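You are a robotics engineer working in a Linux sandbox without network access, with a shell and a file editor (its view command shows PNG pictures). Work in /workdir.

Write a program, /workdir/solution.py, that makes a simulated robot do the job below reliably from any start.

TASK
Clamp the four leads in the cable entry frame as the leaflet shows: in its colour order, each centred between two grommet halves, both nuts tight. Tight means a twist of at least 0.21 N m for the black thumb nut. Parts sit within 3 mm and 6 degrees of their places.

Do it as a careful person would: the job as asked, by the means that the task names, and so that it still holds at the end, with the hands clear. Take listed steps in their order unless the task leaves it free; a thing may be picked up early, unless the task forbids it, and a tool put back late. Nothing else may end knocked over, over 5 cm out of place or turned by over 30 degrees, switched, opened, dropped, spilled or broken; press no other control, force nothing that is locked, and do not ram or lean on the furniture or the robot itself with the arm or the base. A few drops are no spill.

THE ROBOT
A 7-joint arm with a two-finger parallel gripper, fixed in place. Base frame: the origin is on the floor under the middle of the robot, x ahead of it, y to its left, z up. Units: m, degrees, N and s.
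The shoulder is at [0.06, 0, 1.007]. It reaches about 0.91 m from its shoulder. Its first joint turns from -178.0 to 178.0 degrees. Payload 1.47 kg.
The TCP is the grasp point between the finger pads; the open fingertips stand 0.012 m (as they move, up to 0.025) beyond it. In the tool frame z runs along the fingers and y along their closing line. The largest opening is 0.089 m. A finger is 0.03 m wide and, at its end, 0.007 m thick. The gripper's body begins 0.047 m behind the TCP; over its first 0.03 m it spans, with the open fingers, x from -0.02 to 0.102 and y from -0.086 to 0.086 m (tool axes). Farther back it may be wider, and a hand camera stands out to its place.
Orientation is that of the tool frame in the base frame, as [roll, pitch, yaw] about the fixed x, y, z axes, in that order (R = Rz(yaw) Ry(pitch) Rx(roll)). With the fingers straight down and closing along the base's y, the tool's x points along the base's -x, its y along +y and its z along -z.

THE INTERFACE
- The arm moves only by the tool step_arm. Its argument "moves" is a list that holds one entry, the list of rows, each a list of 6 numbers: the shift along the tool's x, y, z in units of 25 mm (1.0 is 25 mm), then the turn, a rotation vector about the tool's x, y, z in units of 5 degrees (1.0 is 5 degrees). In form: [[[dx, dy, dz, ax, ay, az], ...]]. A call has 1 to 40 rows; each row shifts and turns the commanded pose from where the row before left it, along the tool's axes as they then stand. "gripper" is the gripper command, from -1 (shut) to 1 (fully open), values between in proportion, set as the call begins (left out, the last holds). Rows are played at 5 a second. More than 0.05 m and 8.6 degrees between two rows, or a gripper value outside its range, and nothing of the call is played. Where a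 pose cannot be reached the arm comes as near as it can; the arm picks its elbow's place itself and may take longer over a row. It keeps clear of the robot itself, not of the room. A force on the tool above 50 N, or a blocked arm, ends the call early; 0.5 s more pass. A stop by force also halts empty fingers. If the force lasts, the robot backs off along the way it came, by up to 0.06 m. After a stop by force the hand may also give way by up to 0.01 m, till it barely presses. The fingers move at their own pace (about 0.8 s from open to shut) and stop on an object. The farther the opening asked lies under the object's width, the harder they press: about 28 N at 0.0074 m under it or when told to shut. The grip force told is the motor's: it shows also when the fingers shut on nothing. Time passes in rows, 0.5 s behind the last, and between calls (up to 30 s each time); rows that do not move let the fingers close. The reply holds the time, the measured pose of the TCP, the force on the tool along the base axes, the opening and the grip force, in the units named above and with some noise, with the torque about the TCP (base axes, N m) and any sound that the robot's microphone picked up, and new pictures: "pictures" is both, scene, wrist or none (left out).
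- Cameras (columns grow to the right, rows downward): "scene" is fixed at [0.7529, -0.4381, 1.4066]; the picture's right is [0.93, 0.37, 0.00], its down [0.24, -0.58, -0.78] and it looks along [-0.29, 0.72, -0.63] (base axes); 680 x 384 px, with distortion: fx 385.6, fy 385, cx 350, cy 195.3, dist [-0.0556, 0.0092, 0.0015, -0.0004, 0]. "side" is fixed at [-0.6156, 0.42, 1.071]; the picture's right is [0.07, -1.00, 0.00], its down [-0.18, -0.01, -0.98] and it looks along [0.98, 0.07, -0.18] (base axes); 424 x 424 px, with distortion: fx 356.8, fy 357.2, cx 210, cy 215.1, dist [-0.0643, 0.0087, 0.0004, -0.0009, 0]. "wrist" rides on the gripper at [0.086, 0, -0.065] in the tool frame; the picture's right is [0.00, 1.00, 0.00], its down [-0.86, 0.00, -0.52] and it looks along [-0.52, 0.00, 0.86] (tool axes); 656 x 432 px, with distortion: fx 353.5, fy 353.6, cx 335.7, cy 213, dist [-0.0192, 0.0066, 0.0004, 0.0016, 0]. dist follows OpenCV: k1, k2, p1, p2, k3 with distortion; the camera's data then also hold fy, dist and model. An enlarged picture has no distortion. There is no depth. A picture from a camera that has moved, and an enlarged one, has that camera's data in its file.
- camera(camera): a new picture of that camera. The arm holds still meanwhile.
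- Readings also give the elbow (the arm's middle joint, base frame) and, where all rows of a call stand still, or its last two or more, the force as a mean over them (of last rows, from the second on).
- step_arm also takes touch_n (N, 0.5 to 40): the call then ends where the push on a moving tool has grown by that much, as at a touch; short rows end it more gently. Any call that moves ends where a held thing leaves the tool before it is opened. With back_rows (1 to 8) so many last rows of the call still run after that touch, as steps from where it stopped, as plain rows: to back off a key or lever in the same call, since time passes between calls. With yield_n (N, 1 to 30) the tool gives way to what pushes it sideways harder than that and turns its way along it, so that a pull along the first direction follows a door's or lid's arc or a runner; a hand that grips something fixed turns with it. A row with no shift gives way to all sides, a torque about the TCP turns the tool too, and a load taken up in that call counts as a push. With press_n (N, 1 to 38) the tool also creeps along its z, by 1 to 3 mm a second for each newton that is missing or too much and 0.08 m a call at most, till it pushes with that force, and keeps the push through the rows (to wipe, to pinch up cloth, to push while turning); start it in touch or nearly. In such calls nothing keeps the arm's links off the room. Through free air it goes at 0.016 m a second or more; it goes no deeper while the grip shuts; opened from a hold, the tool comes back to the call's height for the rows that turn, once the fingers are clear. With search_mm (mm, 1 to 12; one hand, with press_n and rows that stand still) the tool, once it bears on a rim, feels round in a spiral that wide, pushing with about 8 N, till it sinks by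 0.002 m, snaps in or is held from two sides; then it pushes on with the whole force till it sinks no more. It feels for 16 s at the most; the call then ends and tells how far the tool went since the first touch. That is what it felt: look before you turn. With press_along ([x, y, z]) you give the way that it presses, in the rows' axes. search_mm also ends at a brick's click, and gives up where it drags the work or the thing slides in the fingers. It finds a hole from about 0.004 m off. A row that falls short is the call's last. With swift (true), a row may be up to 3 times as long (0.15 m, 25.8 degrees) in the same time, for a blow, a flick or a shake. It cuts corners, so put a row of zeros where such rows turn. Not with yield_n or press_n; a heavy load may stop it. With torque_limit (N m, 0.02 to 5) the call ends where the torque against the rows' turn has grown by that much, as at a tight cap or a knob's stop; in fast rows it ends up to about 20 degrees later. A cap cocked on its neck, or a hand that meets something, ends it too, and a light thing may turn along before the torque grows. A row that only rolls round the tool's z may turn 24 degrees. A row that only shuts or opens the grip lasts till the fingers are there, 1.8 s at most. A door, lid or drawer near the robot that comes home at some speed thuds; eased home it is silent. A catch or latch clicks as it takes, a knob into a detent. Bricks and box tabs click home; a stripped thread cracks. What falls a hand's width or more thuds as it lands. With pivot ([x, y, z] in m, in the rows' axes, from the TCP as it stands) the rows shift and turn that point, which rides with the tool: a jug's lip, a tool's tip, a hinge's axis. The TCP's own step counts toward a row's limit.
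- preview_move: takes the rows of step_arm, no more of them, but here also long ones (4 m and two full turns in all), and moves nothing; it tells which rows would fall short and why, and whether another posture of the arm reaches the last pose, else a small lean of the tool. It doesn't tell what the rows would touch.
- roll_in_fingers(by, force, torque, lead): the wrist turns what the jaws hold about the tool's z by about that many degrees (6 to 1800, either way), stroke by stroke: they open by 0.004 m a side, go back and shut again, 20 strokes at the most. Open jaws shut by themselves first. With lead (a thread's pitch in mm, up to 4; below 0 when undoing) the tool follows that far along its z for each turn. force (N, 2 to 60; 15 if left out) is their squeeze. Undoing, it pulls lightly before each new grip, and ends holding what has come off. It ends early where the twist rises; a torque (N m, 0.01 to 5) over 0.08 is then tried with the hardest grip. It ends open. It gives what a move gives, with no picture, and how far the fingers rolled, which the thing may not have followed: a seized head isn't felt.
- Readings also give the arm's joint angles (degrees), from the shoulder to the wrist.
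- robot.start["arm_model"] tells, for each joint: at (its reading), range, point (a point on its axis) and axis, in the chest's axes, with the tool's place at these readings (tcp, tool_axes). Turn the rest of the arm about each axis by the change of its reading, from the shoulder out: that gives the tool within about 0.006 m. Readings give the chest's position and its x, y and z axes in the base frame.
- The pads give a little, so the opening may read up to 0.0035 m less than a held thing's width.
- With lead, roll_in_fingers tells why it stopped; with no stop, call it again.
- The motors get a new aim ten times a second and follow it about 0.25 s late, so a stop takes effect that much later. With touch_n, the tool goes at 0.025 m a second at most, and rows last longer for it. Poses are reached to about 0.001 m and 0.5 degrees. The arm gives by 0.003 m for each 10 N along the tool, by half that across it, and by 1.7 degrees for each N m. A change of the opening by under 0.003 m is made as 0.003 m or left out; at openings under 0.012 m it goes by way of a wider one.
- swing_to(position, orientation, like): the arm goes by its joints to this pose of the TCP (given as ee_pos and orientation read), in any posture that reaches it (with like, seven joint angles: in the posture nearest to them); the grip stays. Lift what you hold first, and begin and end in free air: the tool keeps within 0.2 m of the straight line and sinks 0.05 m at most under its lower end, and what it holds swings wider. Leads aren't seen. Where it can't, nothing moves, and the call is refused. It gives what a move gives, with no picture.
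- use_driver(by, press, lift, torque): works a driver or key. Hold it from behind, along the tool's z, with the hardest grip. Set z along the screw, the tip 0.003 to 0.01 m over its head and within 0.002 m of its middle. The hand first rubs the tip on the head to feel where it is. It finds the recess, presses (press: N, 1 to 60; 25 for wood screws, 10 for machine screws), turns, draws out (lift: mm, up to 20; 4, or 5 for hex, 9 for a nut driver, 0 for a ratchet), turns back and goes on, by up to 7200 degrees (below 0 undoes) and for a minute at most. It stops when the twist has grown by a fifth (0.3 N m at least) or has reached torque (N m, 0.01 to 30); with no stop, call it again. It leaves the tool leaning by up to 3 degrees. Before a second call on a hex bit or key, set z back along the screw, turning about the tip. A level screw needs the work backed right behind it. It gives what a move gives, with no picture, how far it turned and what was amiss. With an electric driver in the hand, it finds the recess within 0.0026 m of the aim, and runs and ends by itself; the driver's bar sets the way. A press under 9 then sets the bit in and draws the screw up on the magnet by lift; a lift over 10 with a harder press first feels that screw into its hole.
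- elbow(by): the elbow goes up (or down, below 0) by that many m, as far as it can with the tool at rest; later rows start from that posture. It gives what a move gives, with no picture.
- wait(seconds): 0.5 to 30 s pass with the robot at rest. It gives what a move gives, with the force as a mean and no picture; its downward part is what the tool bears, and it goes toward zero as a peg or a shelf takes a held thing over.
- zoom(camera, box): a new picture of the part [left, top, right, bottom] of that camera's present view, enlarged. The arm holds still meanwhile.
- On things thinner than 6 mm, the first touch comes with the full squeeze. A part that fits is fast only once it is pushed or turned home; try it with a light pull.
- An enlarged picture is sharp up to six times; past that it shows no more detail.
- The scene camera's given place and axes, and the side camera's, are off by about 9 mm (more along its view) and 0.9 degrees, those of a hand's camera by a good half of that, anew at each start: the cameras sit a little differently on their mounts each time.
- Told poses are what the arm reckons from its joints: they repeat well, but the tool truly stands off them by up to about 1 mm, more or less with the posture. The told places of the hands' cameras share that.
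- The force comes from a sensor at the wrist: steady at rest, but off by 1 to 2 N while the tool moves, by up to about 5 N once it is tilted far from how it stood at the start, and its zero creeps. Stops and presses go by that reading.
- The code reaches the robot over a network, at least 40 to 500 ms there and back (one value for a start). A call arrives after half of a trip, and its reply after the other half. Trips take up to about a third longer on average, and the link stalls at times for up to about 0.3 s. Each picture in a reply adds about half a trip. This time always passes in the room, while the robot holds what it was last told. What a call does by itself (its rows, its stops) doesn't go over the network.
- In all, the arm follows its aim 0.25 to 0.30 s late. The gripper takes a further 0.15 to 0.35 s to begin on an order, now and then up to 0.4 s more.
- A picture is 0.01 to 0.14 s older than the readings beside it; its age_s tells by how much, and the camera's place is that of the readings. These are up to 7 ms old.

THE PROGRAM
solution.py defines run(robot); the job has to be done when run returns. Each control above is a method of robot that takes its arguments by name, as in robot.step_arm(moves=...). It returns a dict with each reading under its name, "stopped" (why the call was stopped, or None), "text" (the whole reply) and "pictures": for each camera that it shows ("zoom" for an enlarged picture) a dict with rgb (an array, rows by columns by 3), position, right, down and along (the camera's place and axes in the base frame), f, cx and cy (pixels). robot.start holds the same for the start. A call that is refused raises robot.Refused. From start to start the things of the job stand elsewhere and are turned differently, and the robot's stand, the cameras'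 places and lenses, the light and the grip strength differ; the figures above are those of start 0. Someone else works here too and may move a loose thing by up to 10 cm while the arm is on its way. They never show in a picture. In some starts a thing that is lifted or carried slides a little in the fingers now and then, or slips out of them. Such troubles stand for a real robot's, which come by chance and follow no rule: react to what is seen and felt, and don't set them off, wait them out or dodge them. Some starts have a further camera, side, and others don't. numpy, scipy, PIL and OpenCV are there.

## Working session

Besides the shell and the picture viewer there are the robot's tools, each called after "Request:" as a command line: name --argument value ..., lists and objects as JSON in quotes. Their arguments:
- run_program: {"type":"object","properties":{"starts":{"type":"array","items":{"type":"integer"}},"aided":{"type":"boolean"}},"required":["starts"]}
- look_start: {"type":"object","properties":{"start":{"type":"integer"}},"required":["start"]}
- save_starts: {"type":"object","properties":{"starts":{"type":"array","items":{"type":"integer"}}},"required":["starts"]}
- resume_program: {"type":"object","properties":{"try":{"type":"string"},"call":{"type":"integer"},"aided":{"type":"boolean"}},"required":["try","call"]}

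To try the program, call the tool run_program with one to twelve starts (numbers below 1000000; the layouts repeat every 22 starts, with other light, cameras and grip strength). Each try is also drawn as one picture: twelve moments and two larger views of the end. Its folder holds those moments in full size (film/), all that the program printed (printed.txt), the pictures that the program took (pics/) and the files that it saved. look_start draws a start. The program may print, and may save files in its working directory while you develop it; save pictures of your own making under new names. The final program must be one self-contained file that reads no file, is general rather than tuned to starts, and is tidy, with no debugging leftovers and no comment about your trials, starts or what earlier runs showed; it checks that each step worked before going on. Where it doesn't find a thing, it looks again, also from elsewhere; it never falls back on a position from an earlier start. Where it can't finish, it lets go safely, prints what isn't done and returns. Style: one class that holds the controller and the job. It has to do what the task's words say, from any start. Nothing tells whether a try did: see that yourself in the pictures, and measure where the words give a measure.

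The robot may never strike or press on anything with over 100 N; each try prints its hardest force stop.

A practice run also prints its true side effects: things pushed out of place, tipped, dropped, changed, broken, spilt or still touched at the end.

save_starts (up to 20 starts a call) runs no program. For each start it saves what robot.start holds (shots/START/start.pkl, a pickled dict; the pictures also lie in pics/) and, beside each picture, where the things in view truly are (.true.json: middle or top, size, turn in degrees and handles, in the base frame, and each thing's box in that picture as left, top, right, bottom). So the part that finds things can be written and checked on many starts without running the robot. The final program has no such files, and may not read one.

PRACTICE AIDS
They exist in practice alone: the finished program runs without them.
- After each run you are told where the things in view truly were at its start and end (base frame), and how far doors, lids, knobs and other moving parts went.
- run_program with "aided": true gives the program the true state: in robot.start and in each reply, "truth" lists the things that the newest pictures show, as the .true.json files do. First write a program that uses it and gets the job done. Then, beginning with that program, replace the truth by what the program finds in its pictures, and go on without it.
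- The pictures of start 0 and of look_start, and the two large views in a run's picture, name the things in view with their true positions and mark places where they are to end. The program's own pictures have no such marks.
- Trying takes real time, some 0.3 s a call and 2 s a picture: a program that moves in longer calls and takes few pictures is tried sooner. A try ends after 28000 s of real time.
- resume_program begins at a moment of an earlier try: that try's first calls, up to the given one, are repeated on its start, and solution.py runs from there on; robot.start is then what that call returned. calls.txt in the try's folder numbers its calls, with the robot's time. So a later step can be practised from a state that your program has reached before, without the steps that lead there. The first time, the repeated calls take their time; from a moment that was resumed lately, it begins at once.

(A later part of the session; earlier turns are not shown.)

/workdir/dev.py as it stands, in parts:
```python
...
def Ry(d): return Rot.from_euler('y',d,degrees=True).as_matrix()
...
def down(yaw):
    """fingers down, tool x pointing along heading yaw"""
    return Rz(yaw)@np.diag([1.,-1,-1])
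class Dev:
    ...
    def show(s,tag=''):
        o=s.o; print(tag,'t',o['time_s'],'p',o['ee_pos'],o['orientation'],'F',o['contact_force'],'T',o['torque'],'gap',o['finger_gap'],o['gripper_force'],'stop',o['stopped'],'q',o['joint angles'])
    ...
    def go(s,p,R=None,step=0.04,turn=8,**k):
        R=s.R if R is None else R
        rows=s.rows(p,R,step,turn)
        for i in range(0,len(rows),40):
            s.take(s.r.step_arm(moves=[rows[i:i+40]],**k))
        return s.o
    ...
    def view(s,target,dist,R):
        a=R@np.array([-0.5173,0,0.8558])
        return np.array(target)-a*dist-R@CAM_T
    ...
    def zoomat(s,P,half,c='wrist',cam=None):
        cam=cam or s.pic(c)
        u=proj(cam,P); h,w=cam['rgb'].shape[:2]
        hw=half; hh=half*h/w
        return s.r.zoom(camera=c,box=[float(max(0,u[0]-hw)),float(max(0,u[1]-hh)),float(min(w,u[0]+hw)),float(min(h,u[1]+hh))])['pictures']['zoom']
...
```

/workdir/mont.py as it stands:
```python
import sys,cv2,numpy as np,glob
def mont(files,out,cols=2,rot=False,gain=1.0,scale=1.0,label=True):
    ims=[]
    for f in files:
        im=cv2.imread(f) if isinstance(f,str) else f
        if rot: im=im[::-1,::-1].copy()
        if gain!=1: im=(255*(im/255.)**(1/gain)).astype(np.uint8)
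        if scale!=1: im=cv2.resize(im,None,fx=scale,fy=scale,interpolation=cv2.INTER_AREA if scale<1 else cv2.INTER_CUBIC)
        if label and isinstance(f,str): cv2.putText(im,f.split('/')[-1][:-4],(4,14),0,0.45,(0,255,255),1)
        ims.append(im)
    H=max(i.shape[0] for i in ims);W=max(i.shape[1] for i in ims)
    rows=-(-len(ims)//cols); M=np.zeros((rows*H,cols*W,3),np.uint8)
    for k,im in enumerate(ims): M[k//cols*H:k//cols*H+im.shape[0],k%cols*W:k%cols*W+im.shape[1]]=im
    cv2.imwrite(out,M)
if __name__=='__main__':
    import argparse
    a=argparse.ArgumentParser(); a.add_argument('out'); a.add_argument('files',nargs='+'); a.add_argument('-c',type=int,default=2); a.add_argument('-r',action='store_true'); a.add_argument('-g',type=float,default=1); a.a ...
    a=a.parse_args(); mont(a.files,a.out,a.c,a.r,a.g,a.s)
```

View /workdir/tmp/a.png

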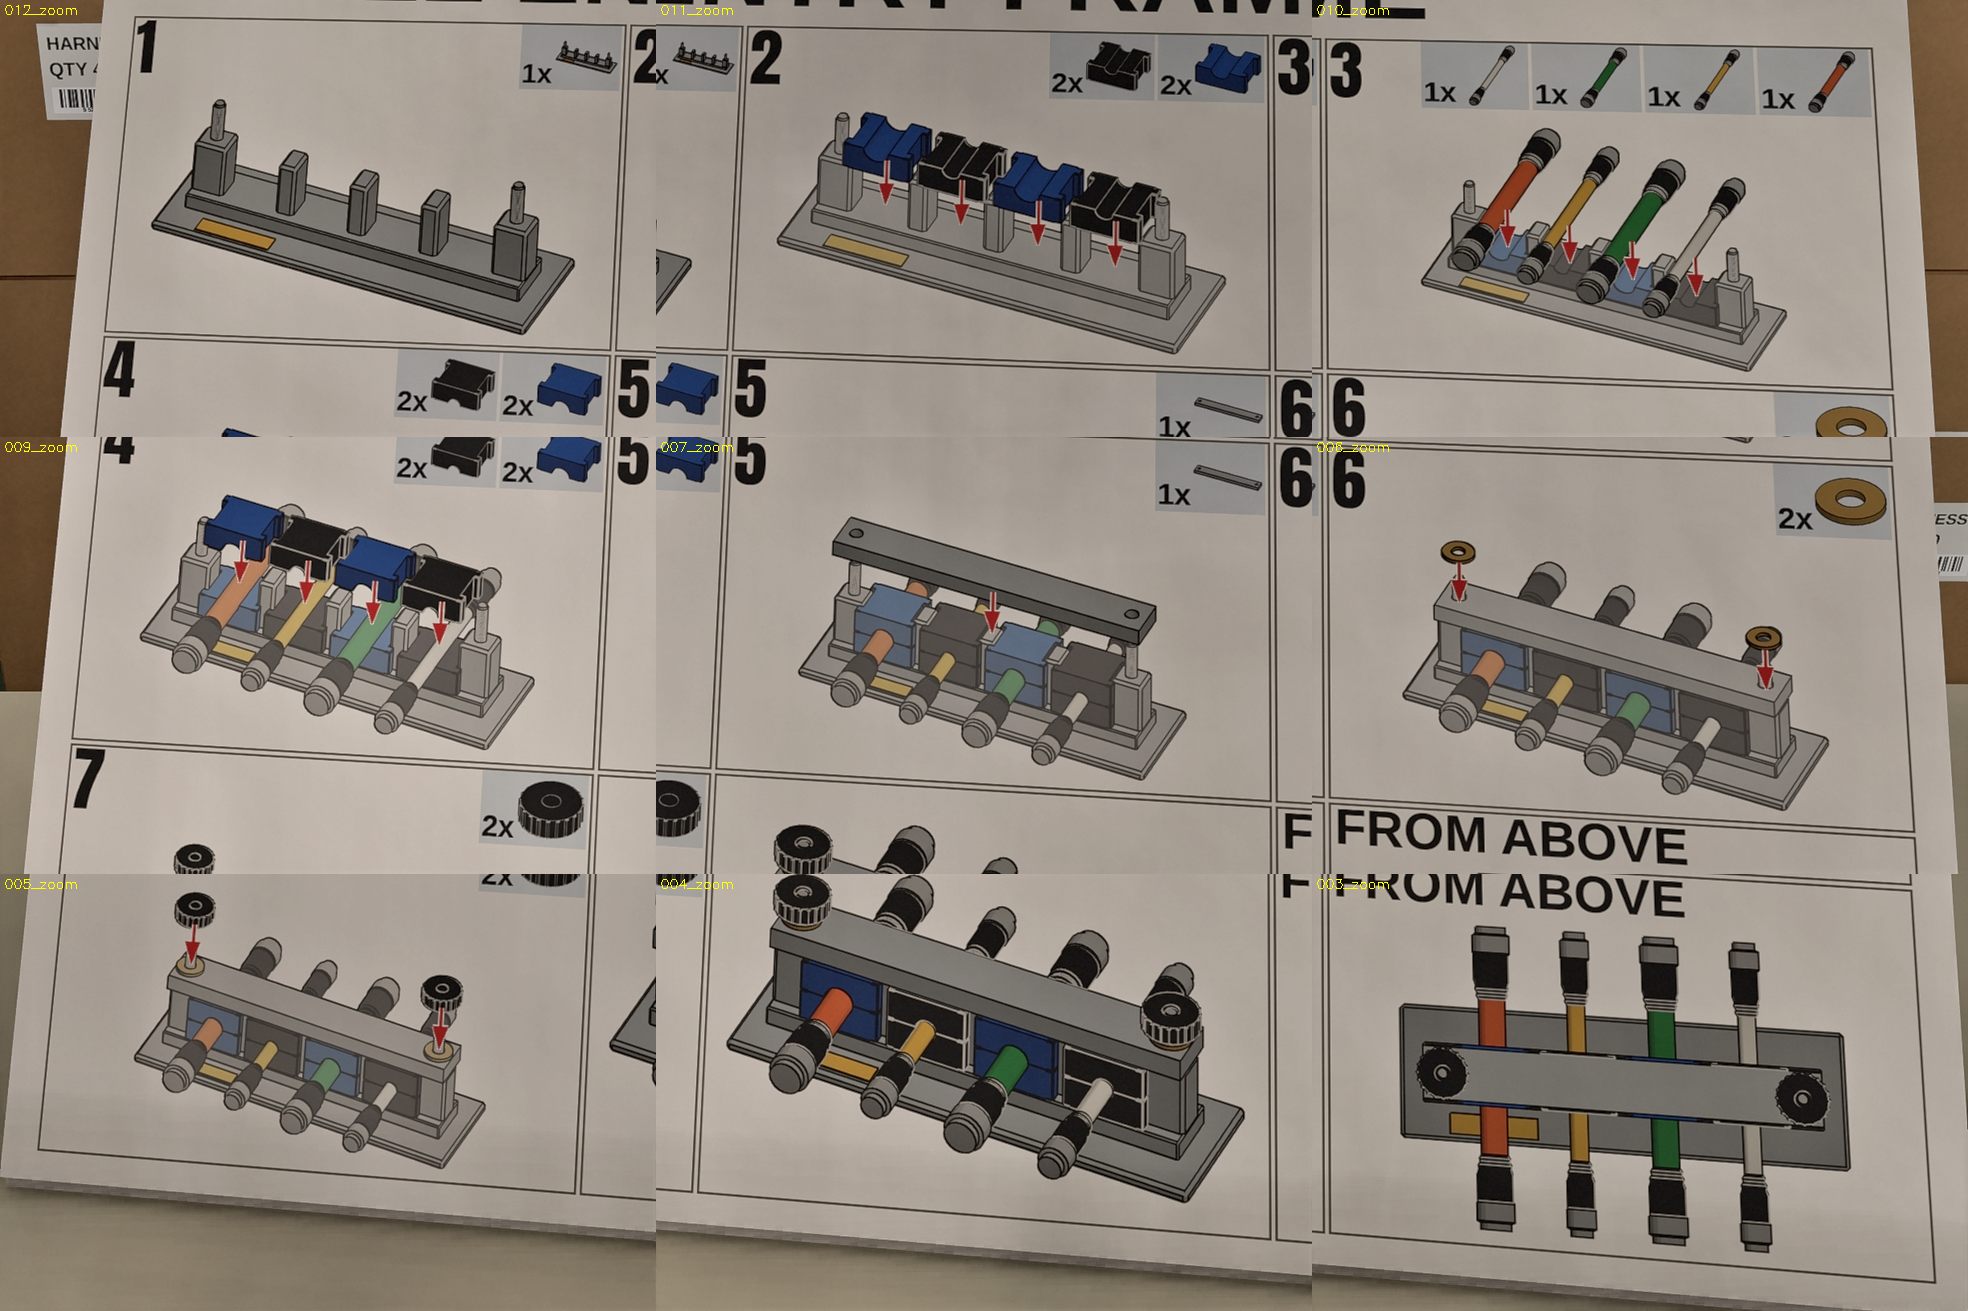

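```bash
cd /workdir; cat > solution.py <<'EOF'
import sys; sys.path.insert(0,'/workdir')
from dev import *
def run(robot):
    d=Dev(robot)
    def look(P,yaw,tilt,dist,halves):
        R=down(yaw)@Ry(tilt)
        d.go(d.view(P,dist,R),R,pictures='wrist'); d.show()
        cam=d.o['pictures']['wrist']
        for Q,h in halves: d.zoomat(Q,h,cam=cam)
    F=np.array([0.327,0.493,0.77]); ax=np.array([np.cos(np.radians(68)),np.sin(np.radians(68)),0])
    look(F,158,31,0.30,[(F,170),(F-ax*.07,80),(F+ax*.07,80)])
    look(F,158,0,0.30,[(F,170),(F-ax*.07,80),(F+ax*.07,80)])
    look(F,158,-20,0.30,[(F,170),(F-ax*.07,80),(F+ax*.07,80)])
    look(F,225,0,0.30,[(F,170),(F-ax*.07,80),(F+ax*.07,80)])
    G=np.array([0.236,0.324,0.749])
    look(G,174,31,0.22,[(G,60)])
    look(G,174,0,0.22,[(G,60)])
    G=np.array([0.307, 0.221, 0.749])
    look(G,199,31,0.22,[(G,60)])
    look(G,199,0,0.22,[(G,60)])
    W=np.array([0.507, 0.281, 0.756]);W2=np.array([0.548, 0.263, 0.747])
    look(W2,225,31,0.3,[(W,55),(W2,55),(W2+[0.05,-0.05,0],120)])
    look(W2,225,-10,0.3,[(W,55),(W2,55),(W2+[0.05,-0.05,0],120)])
    d.go([0.3,0.4,1.05],down(225))
    L=np.array([0.131, 0.605, 0.765])
    look(L,225,31,0.3,[(L,150)])
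    look(L,225,0,0.3,[(L,150)])
EOF
```

```text
(no output)
```

Request:
run_program --starts '[6]'

```text
start 6: the program ran to its end; ended at 35 s after 37 calls; force stops 0; side effects: none; picture: runs/008_start6/film.png
truly, at the start (base frame, m): cable entry frame middle [0.327, 0.493, 0.782], turned 68.0 degrees; orange sample lead middle [0.131, 0.605, 0.765], turned -45.0 degrees; blue grommet half middle [0.236, 0.324, 0.749], turned 174.0 degrees; blue grommet half middle [0.588, 0.11, 0.749], turned -57.0 degrees; yellow sample lead middle [0.166, 0.569, 0.763], turned -45.0 degrees; black grommet half middle [0.42, 0.144, 0.749], turned -24.0 degrees; black grommet half middle [0.484, 0.021, 0.749], turned -77.0 degrees; green sample lead middle [0.058, 0.779, 0.751], turned -40.0 degrees; blue grommet half middle [0.68, 0.029, 0.749], turned -176.0 degrees; blue grommet half middle [0.441, 0.338, 0.749], turned -67.0 degrees; white sample lead middle [0.095, 0.64, 0.763], turned -45.0 degrees; black grommet half middle [0.569, -0.055, 0.749], turned 100.0 degrees; black grommet half middle [0.307, 0.221, 0.749], turned -71.0 degrees; clamp bar middle [0.537, 0.358, 0.756], turned -46.0 degrees; brass washer middle [0.507, 0.281, 0.756], turned -137.0 degrees; brass washer middle [0.548, 0.263, 0.747], turned -141.0 degrees
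truly, at the end (base frame, m): cable entry frame middle [0.327, 0.493, 0.782], turned 68.0 degrees; orange sample lead middle [0.131, 0.605, 0.765], turned -45.0 degrees; blue grommet half middle [0.236, 0.324, 0.749], turned 174.0 degrees; blue grommet half middle [0.588, 0.11, 0.749], turned -57.0 degrees; yellow sample lead middle [0.166, 0.569, 0.763], turned -45.0 degrees; black grommet half middle [0.42, 0.144, 0.749], turned -24.0 degrees; black grommet half middle [0.484, 0.021, 0.749], turned -77.0 degrees; green sample lead middle [0.058, 0.779, 0.751], turned -40.0 degrees; blue grommet half middle [0.68, 0.029, 0.749], turned -176.0 degrees; blue grommet half middle [0.441, 0.338, 0.749], turned -67.0 degrees; white sample lead middle [0.095, 0.64, 0.763], turned -45.0 degrees; black grommet half middle [0.569, -0.055, 0.749], turned 100.0 degrees; black grommet half middle [0.307, 0.221, 0.749], turned -71.0 degrees; clamp bar middle [0.537, 0.358, 0.756], turned -46.0 degrees; brass washer middle [0.507, 0.281, 0.756], turned -137.0 degrees; brass washer middle [0.548, 0.263, 0.747], turned -141.0 degrees
 t 2.5 p [0.363, 0.4786, 0.9717] [-179.8, -30.9, 157.7] F [-0.3, 0.4, -0.1] T [-0.06, -0.04, 0.02] gap 0.0888 0.0 stop None q [53.0, 27.4, -9.2, 82.2, 32.4, 85.5, -120.4]
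 t 5.5 p [0.2645, 0.5177, 0.9604] [179.8, 0.1, 158.1] F [-0.1, 0.2, -0.1] T [-0.04, -0.02, 0.02] gap 0.0888 0.0 stop None q [75.5, 16.9, -8.1, 96.7, 2.5, 66.4, -91.3]
 t 8.3 p [0.2058, 0.5417, 0.9268] [179.8, 19.7, 157.9] F [-0.1, -0.1, -0.1] T [0.0, -0.03, 0.03] gap 0.0888 0.1 stop None q [91.0, 23.0, -10.5, 94.7, -16.4, 67.9, -69.9]
 t 11.5 p [0.2775, 0.445, 0.9621] [-179.8, -0.1, -134.8] F [-0.1, 0.0, -0.2] T [0.0, -0.02, 0.01] gap 0.0888 0.0 stop None q [70.4, 5.3, -6.6, 111.5, 0.5, 63.4, -161.6]
 t 15.3 p [0.2755, 0.3198, 0.8693] [-179.8, -31.1, 173.9] F [0.1, 0.3, -0.3] T [-0.04, 0.04, 0.04] gap 0.0888 0.0 stop None q [57.3, 7.6, -14.5, 125.9, 26.2, 70.9, -145.4]
 t 17.1 p [0.208, 0.3278, 0.8721] [179.8, 0.3, 173.8] F [-0.1, 0.1, -0.1] T [-0.02, -0.02, 0.02] gap 0.0888 0.1 stop None q [70.2, -13.2, -4.4, 147.9, -1.7, 45.0, -106.7]
 t 19.4 p [0.3443, 0.2333, 0.8687] [-179.9, -31.1, -160.9] F [0.0, 0.1, -0.4] T [-0.03, 0.03, 0.01] gap 0.0888 0.2 stop None q [57.0, 13.3, -23.9, 118.2, 12.2, 80.6, -172.2]
 t 21.3 p [0.2805, 0.2126, 0.8725] [179.9, 0.3, -161.3] F [0.1, 0.0, -0.1] T [0.01, 0.01, 0.03] gap 0.0888 0.0 stop None q [60.2, -25.6, -16.8, 157.3, -9.8, 47.4, -147.1]
 t 24.7 p [0.5516, 0.2841, 0.9379] [-180.0, -28.8, -137.3] F [0.2, 0.1, -0.3] T [-0.03, 0.05, 0.0] gap 0.0888 0.1 stop None q [15.8, 68.6, 73.0, 31.4, -62.4, 128.5, -175.5]
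 t 27.4 p [0.4764, 0.1919, 0.9239] [-179.6, 10.1, -134.6] F [-0.1, 0.1, -0.1] T [-0.03, 0.0, 0.02] gap 0.0888 0.1 stop None q [-60.0, 68.9, 105.9, 127.3, -68.4, 80.2, -154.9]
 t 33.1 p [0.193, 0.5769, 0.9849] [179.9, -23.5, -135.3] F [0.2, 0.3, -0.3] T [-0.06, 0.04, 0.03] gap 0.0888 0.0 stop None q [62.4, 65.6, 63.4, 19.8, -41.0, 122.8, -137.4]
 t 35.0 p [0.0837, 0.555, 0.9557] [-179.7, 0.0, -134.9] F [0.4, 0.7, -0.8] T [-0.09, 0.03, 0.01] gap 0.0888 0.2 stop None q [30.0, 45.5, 80.6, 94.1, -45.7, 80.8, -108.7]
```

```bash
cd /workdir; f=(runs/008_start6/pics/0{01,02,03,04,05,06,07,08,10,11,12,14}*.png); python3 mont.py tmp/a.png ${f[@]} -c 3 -g 1.4; f=(runs/008_start6/pics/0{18,20,22,24,26,27,28,30,31,32,35,37}*.png); python3 mont.py tmp/b.png ${f[@]} -c 3 -g 1.5
```

```text
[ WARN:0@0.074] global loadsave.cpp:275 findDecoder imread_('runs/008_start6/pics/006*.png'): can't open/read file: check file path/integrity
Traceback (most recent call last):
  File "/workdir/mont.py", line 18, in <module>
    a=a.parse_args(); mont(a.files,a.out,a.c,a.r,a.g,a.s)
                      ~~~~^^^^^^^^^^^^^^^^^^^^^^^^^^^^^^^
  File "/workdir/mont.py", line 7, in mont
    if gain!=1: im=(255*(im/255.)**(1/gain)).astype(np.uint8)
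                         ~~^~~~~
TypeError: unsupported operand type(s) for /: 'NoneType' and 'float'
[ WARN:0@0.041] global loadsave.cpp:275 findDecoder imread_('runs/008_start6/pics/022*.png'): can't open/read file: check file path/integrity
Traceback (most recent call last):
  File "/workdir/mont.py", line 18, in <module>
    a=a.parse_args(); mont(a.files,a.out,a.c,a.r,a.g,a.s)
                      ~~~~^^^^^^^^^^^^^^^^^^^^^^^^^^^^^^^
  File "/workdir/mont.py", line 7, in mont
    if gain!=1: im=(255*(im/255.)**(1/gain)).astype(np.uint8)
                         ~~^~~~~
TypeError: unsupported operand type(s) for /: 'NoneType' and 'float'
```

View /workdir/tmp/a.png

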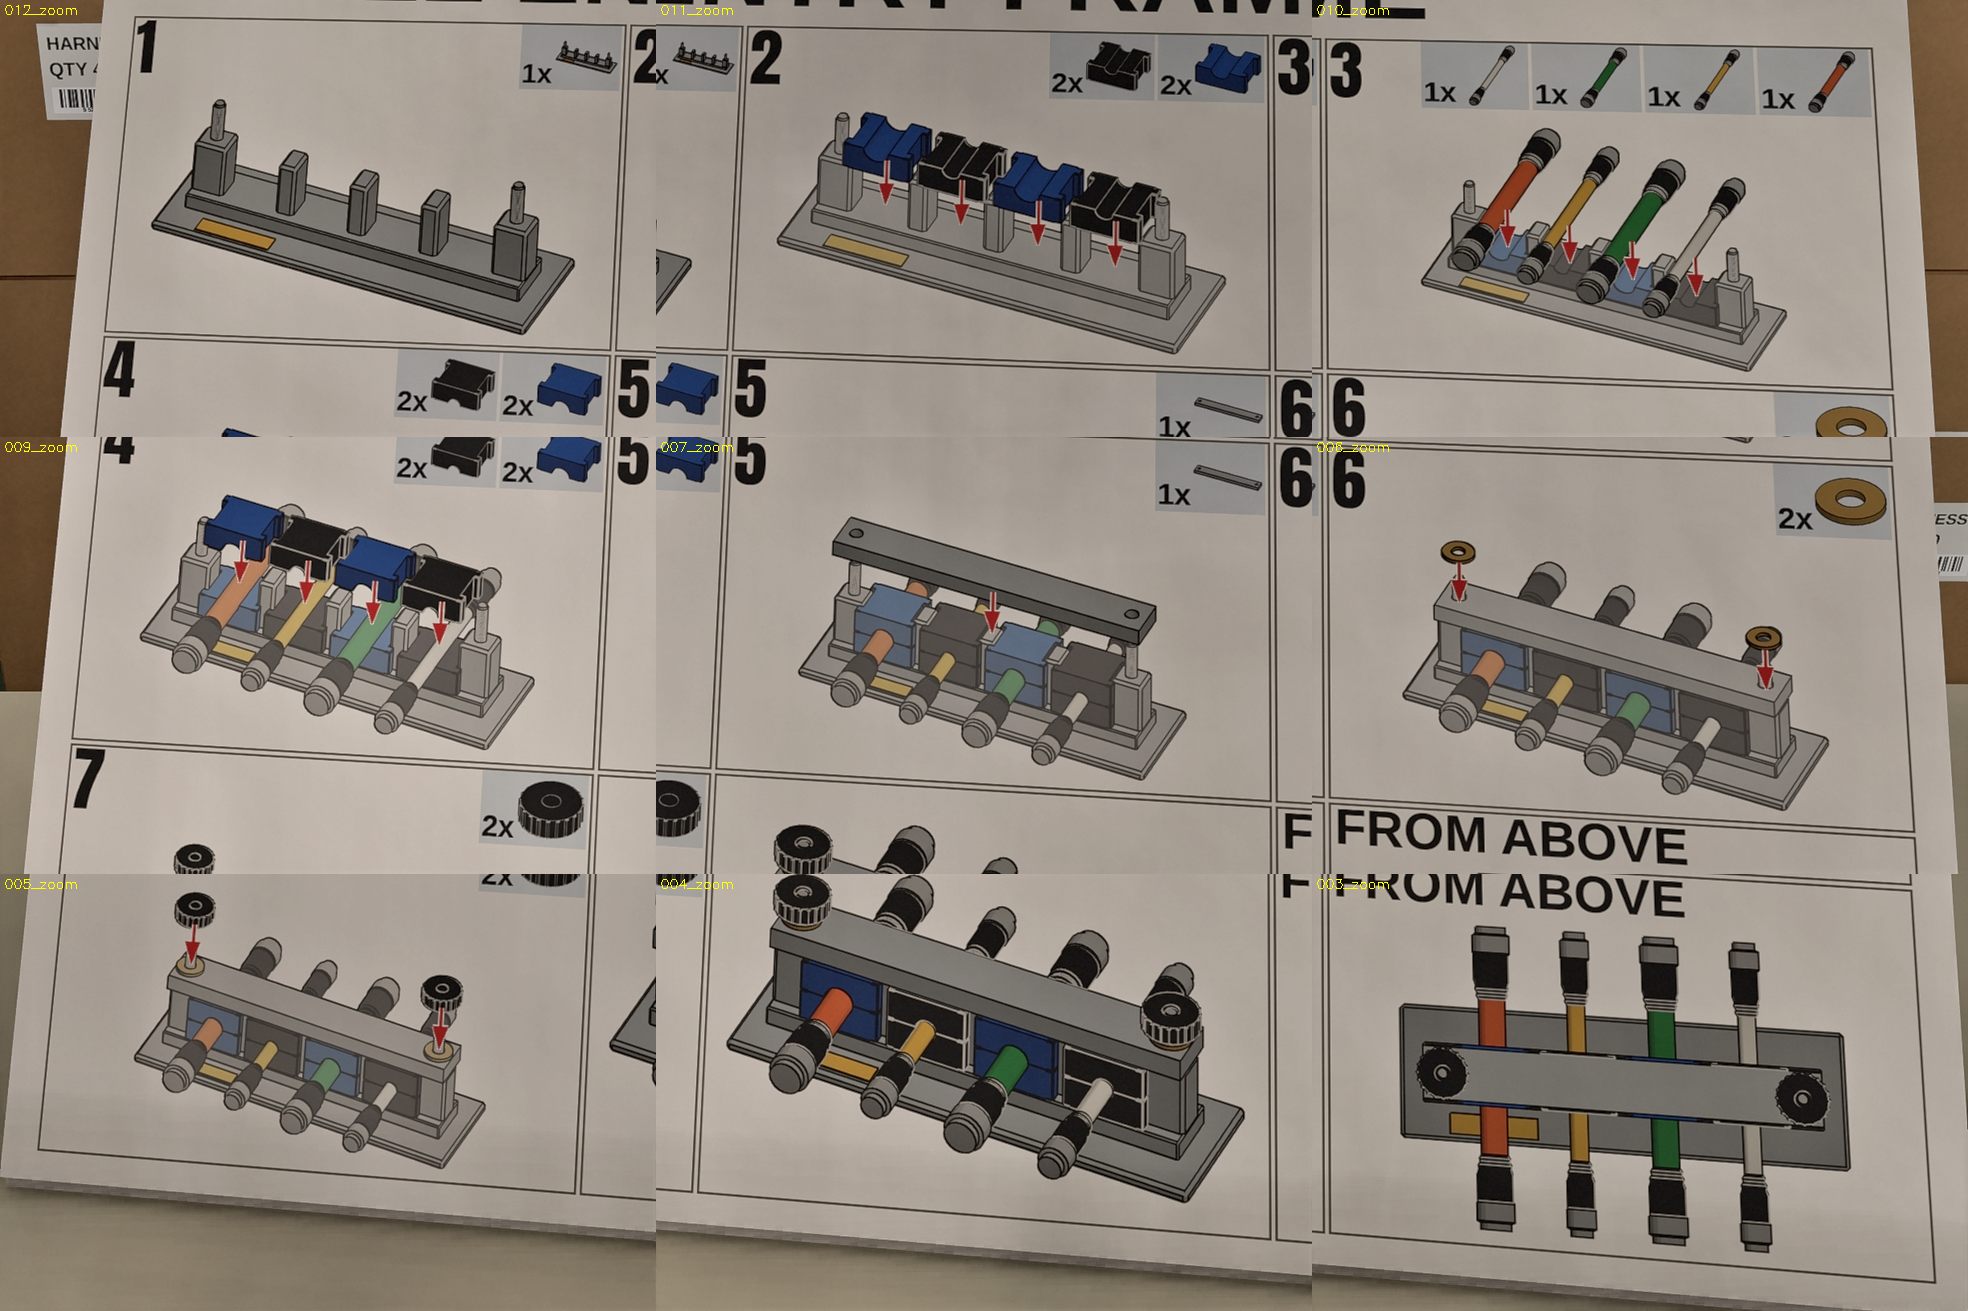

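View /workdir/tmp/b.png

```text
The path /workdir/tmp/b.png does not exist. Please provide a valid path.
```

```bash
cd /workdir; ls runs/008_start6/pics/*.png | xargs -n1 basename | tr '\n' ' '; f=(runs/008_start6/pics/*zoom.png); python3 mont.py tmp/a.png ${f[@]:0:12} -c 3 -g 1.4;  python3 mont.py tmp/b.png ${f[@]:12:12} -c 3 -g 1.5
```

```text
000_scene.png 000_side.png 000_wrist.png 001_wrist.png 002_zoom.png 003_zoom.png 004_zoom.png 005_wrist.png 007_zoom.png 008_zoom.png 009_zoom.png 010_wrist.png 011_zoom.png 012_zoom.png 013_zoom.png 014_wrist.png 016_zoom.png 017_zoom.png 018_zoom.png 019_wrist.png 020_zoom.png 021_wrist.png 023_zoom.png 024_wrist.png 025_zoom.png 026_wrist.png 027_zoom.png 028_wrist.png 030_zoom.png 031_zoom.png 032_zoom.png 033_wrist.png 034_zoom.png 035_zoom.png 036_zoom.png 039_wrist.png 040_zoom.png 041_wrist.png 042_zoom.png 
```

View /workdir/tmp/a.png

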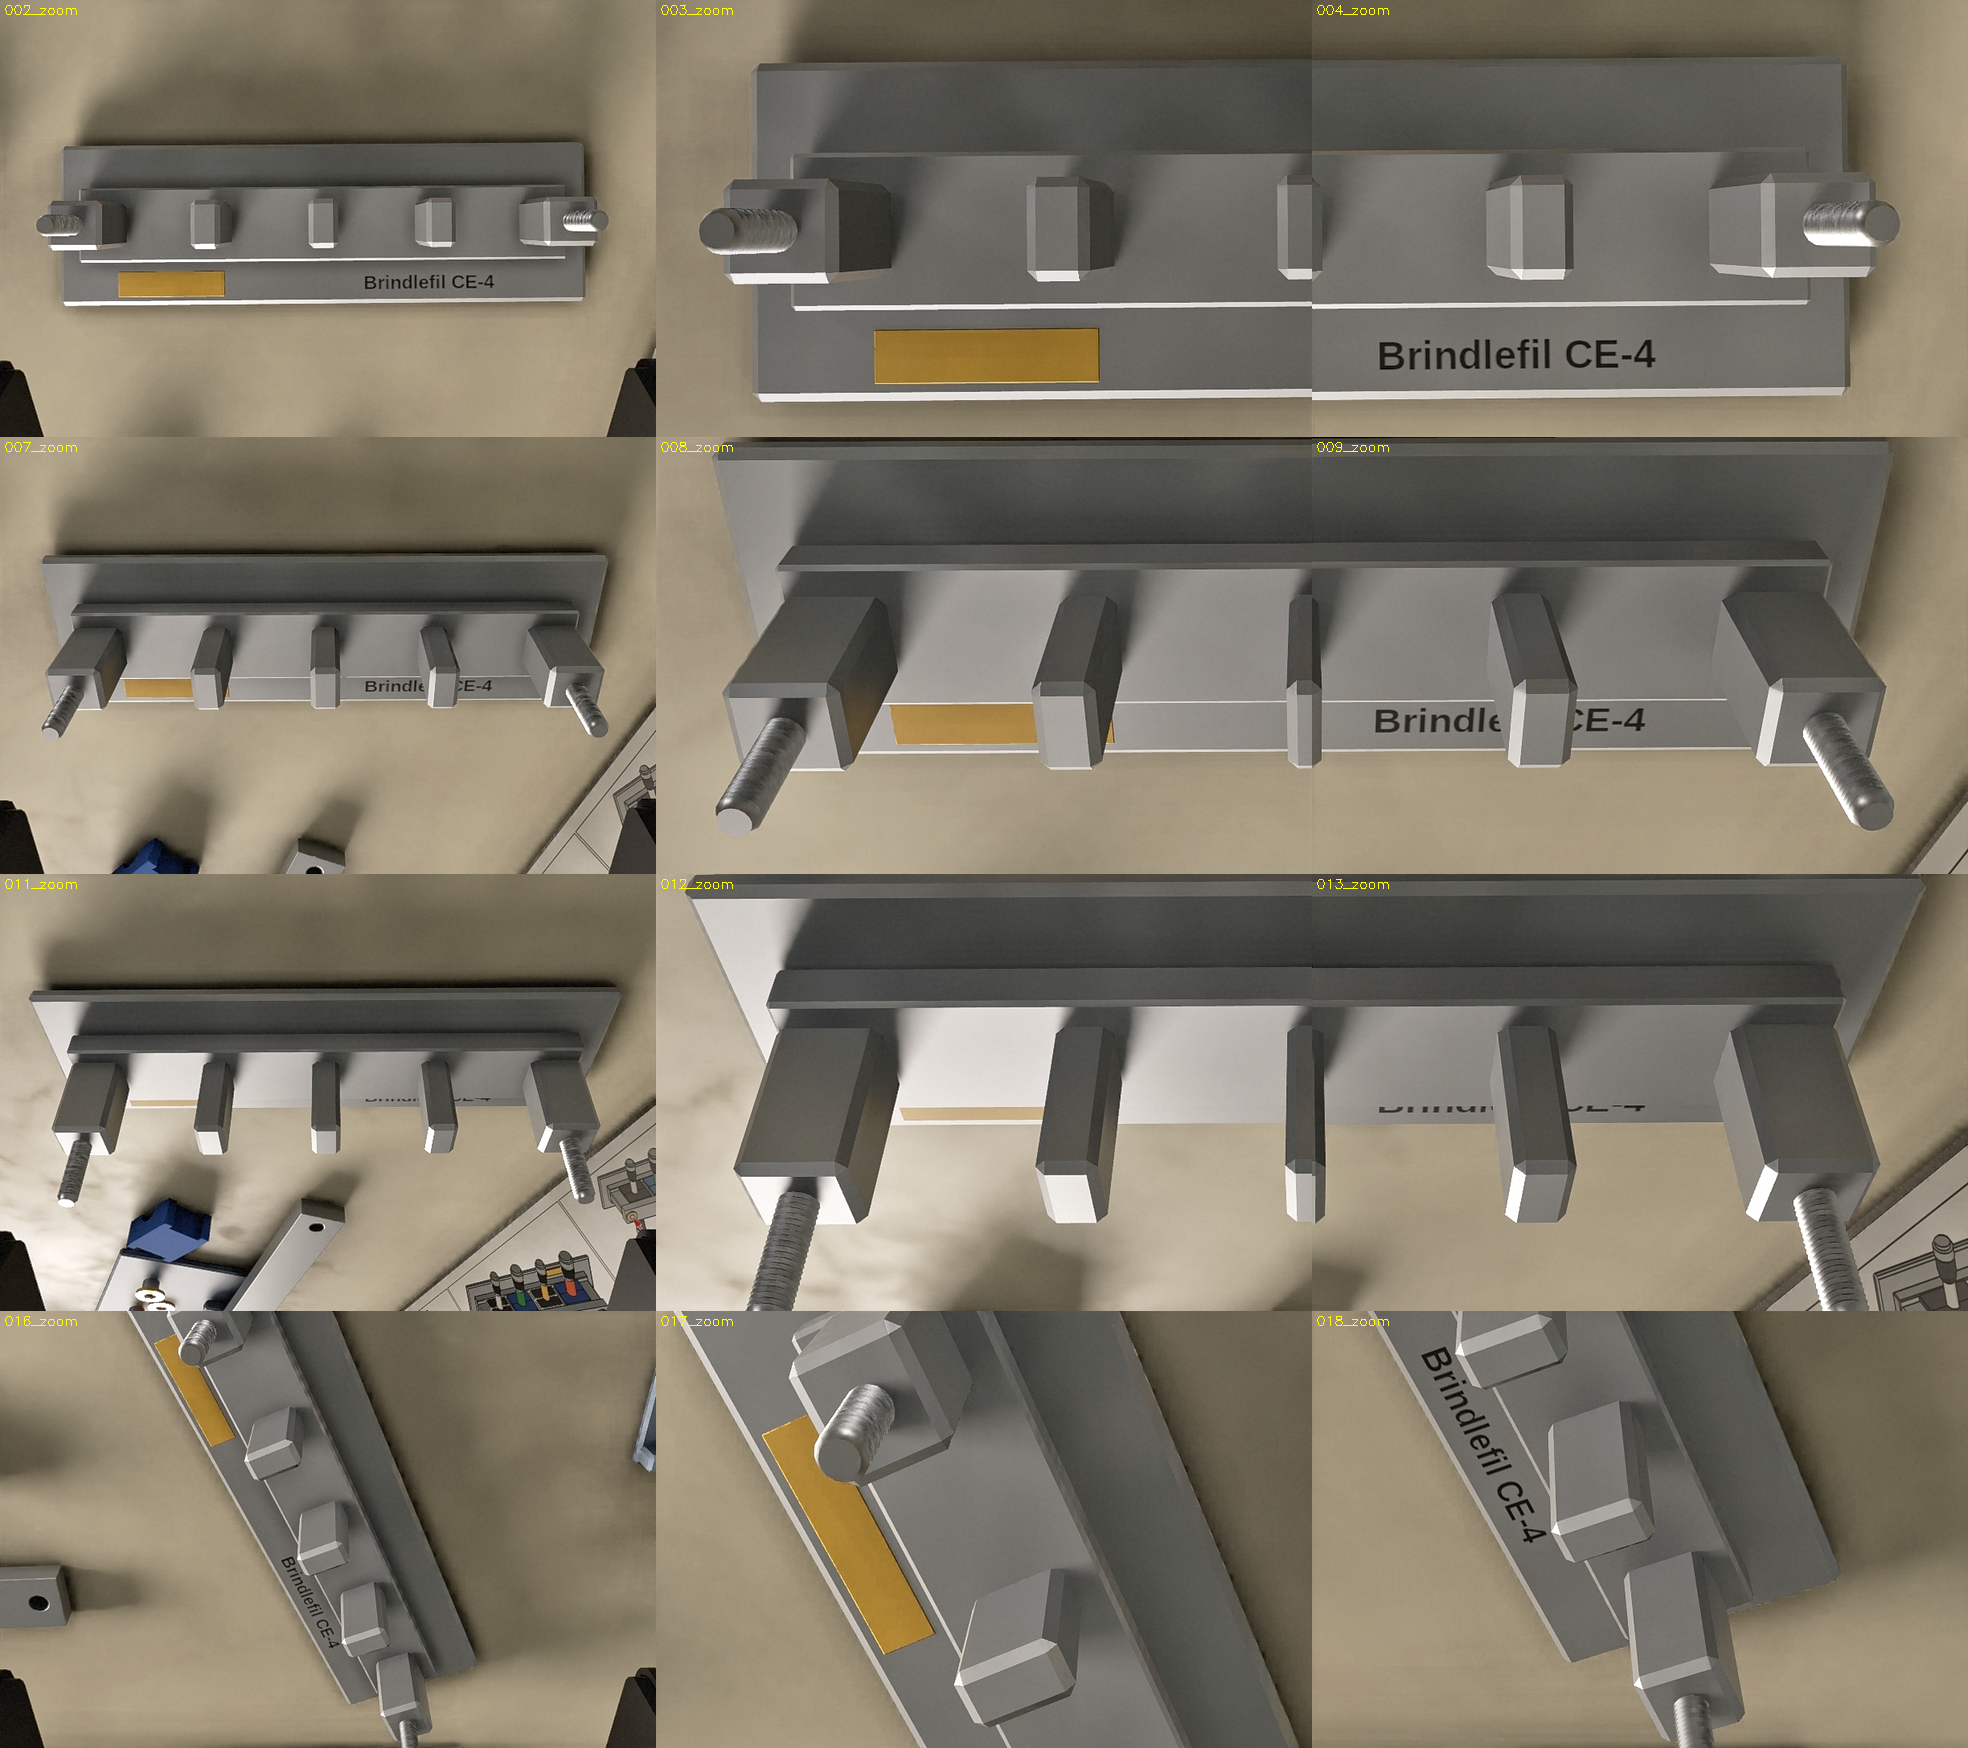

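View /workdir/tmp/b.png

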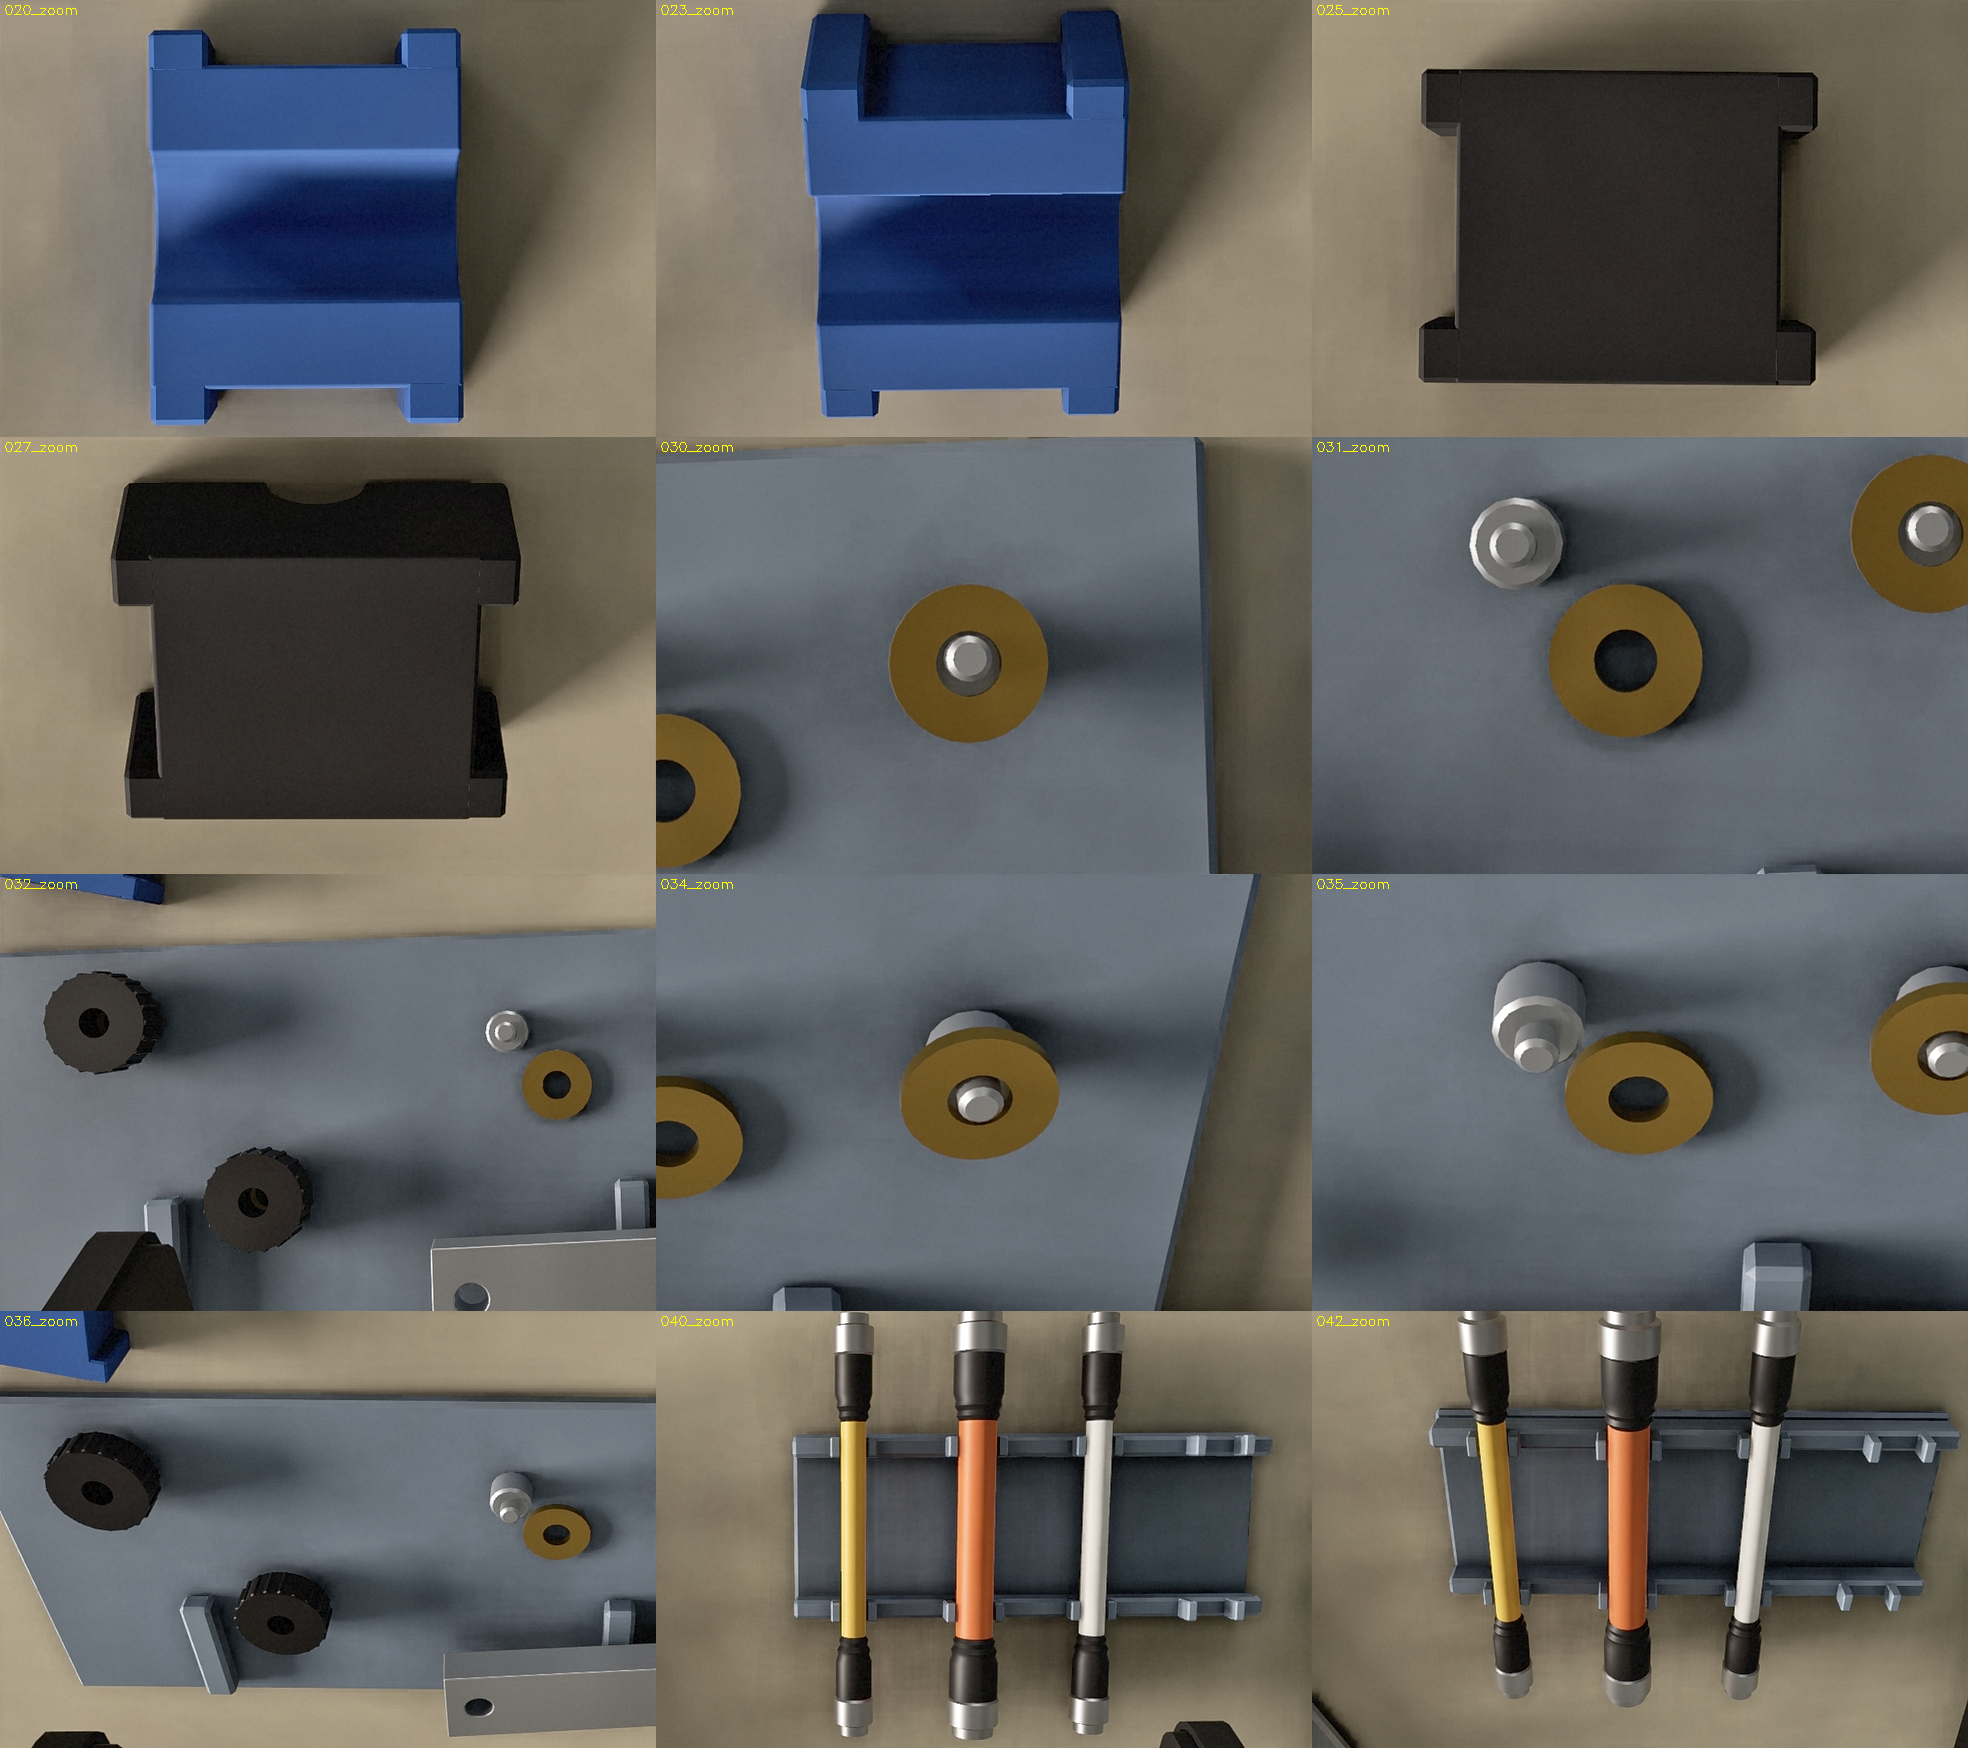

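```bash
cd /workdir; python3 -c "
from dev import *
for s in list(range(0,22,2)):
    d=pickle.load(open(f'shots/{s}/start.pkl','rb'))
    R=Rot.from_euler('xyz',d['orientation'],degrees=True).as_matrix(); c=d['pictures']['wrist']
    am=d['arm_model']; A=np.array(am['tool_axes'])
    print(s,R.T@(c['position']-d['ee_pos']),R.T@c['along'],R.T@c['right'],c['f'],c['cx'],c['cy'],c['dist'][:2])
# zero-pose model
for s in (0,3,7,12):
    d=pickle.load(open(f'shots/{s}/start.pkl','rb')); am=d['arm_model']
    P=np.array(am['point']);A=np.array(am['axis']);t=np.array(am['tcp']);T=np.array(am['tool_axes']).T
    for j in range(6,-1,-1):
        R=Rot.from_rotvec(-np.radians(am['at'][j])*A[j]/np.linalg.norm(A[j])).as_matrix()
        P[j+1:]=(P[j+1:]-P[j])@R.T+P[j];A[j+1:]=A[j+1:]@R.T;t=R@(t-P[j])+P[j];T=R@T
    if s==0: print(np.hstack([P,A]))
    print(t,T.ravel(), np.array(am['tcp'])+d['chest position']-d['ee_pos'])
"
python3 mont.py tmp/a.png shots/{1,2,3,4,9,16}/pics/000_wrist.png -c 3 -g 1.6 -s 0.7
```

```text
0 [ 0.0873 -0.0004 -0.0639] [-0.5158  0.0002  0.8567] [ 0.0002  1.     -0.0001] 353.5 335.7 213.0 [-0.0192  0.0066]
2 [ 0.0864 -0.0008 -0.0643] [-0.5158 -0.0006  0.8568] [-0.0003  1.      0.0005] 353.5 335.7 213.0 [-0.0192  0.0066]
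4 [ 0.0854 -0.0009 -0.0636] [-0.5174  0.0005  0.8557] [ 0.0002  1.     -0.0004] 353.5 335.7 213.0 [-0.0192  0.0066]
6 [ 0.0852 -0.0002 -0.0639] [-0.5175 -0.0009  0.8557] [-0.0005  1.      0.0009] 353.5 335.7 213.0 [-0.0192  0.0066]
8 [ 0.0858  0.0008 -0.0639] [-0.5177 -0.001   0.8556] [-0.0006  1.      0.0008] 353.5 335.7 213.0 [-0.0192  0.0066]
10 [ 0.0866  0.001  -0.064 ] [-0.5187  0.0013  0.855 ] [-0.0001  1.     -0.0015] 353.5 335.7 213.0 [-0.0192  0.0066]
12 [ 0.0856 -0.0004 -0.0641] [-0.5186  0.0009  0.855 ] [-0.0018  1.     -0.0021] 353.5 335.7 213.0 [-0.0192  0.0066]
14 [ 0.0856 -0.0005 -0.0639] [-0.5183  0.0019  0.8552] [ 0.002   1.     -0.0009] 353.5 335.7 213.0 [-0.0192  0.0066]
16 [ 0.0853  0.     -0.064 ] [-0.5171 -0.0015  0.8559] [-0.0001  1.      0.0017] 353.5 335.7 213.0 [-0.0192  0.0066]
18 [ 0.087   0.0003 -0.0641] [-0.5164 -0.0005  0.8563] [0.0009 1.     0.0011] 353.5 335.7 213.0 [-0.0192  0.0066]
20 [ 0.0868  0.0008 -0.0638] [-0.5178  0.0011  0.8555] [-0.0002  1.     -0.0013] 353.5 335.7 213.0 [-0.0192  0.0066]
[[ 0.06    0.      0.      0.      0.      1.    ]
 [ 0.06    0.      0.     -0.0001  1.      0.    ]
 [ 0.06   -0.      0.293   0.     -0.      1.    ]
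 [ 0.1125 -0.      0.293  -0.0001  1.      0.    ]
 [ 0.035   0.      0.6355  0.0001  0.      1.    ]
 [ 0.035   0.      0.6355  0.0001  1.      0.    ]
 [-0.041  -0.      0.7326  0.      0.0001  1.    ]]
[-0.041  -0.      0.8824] [-1.     -0.0001  0.      0.0001 -1.      0.0001  0.      0.      1.    ] [-0.0001  0.     -0.0001]
[-0.041   0.      0.8823] [-1.      0.      0.0001 -0.     -1.      0.0001  0.0001  0.0001  1.    ] [ 0.0002  0.     -0.    ]
[-0.0411 -0.0001  0.8822] [-1.     -0.0002  0.0001  0.0002 -1.     -0.0001  0.0001 -0.0001  1.    ] [ 0.0002  0.0002 -0.    ]
[-0.041   0.      0.8823] [-1.     -0.0002  0.0001  0.0002 -1.      0.0001  0.0001  0.0001  1.    ] [ 0.0001 -0.0001  0.0001]
```

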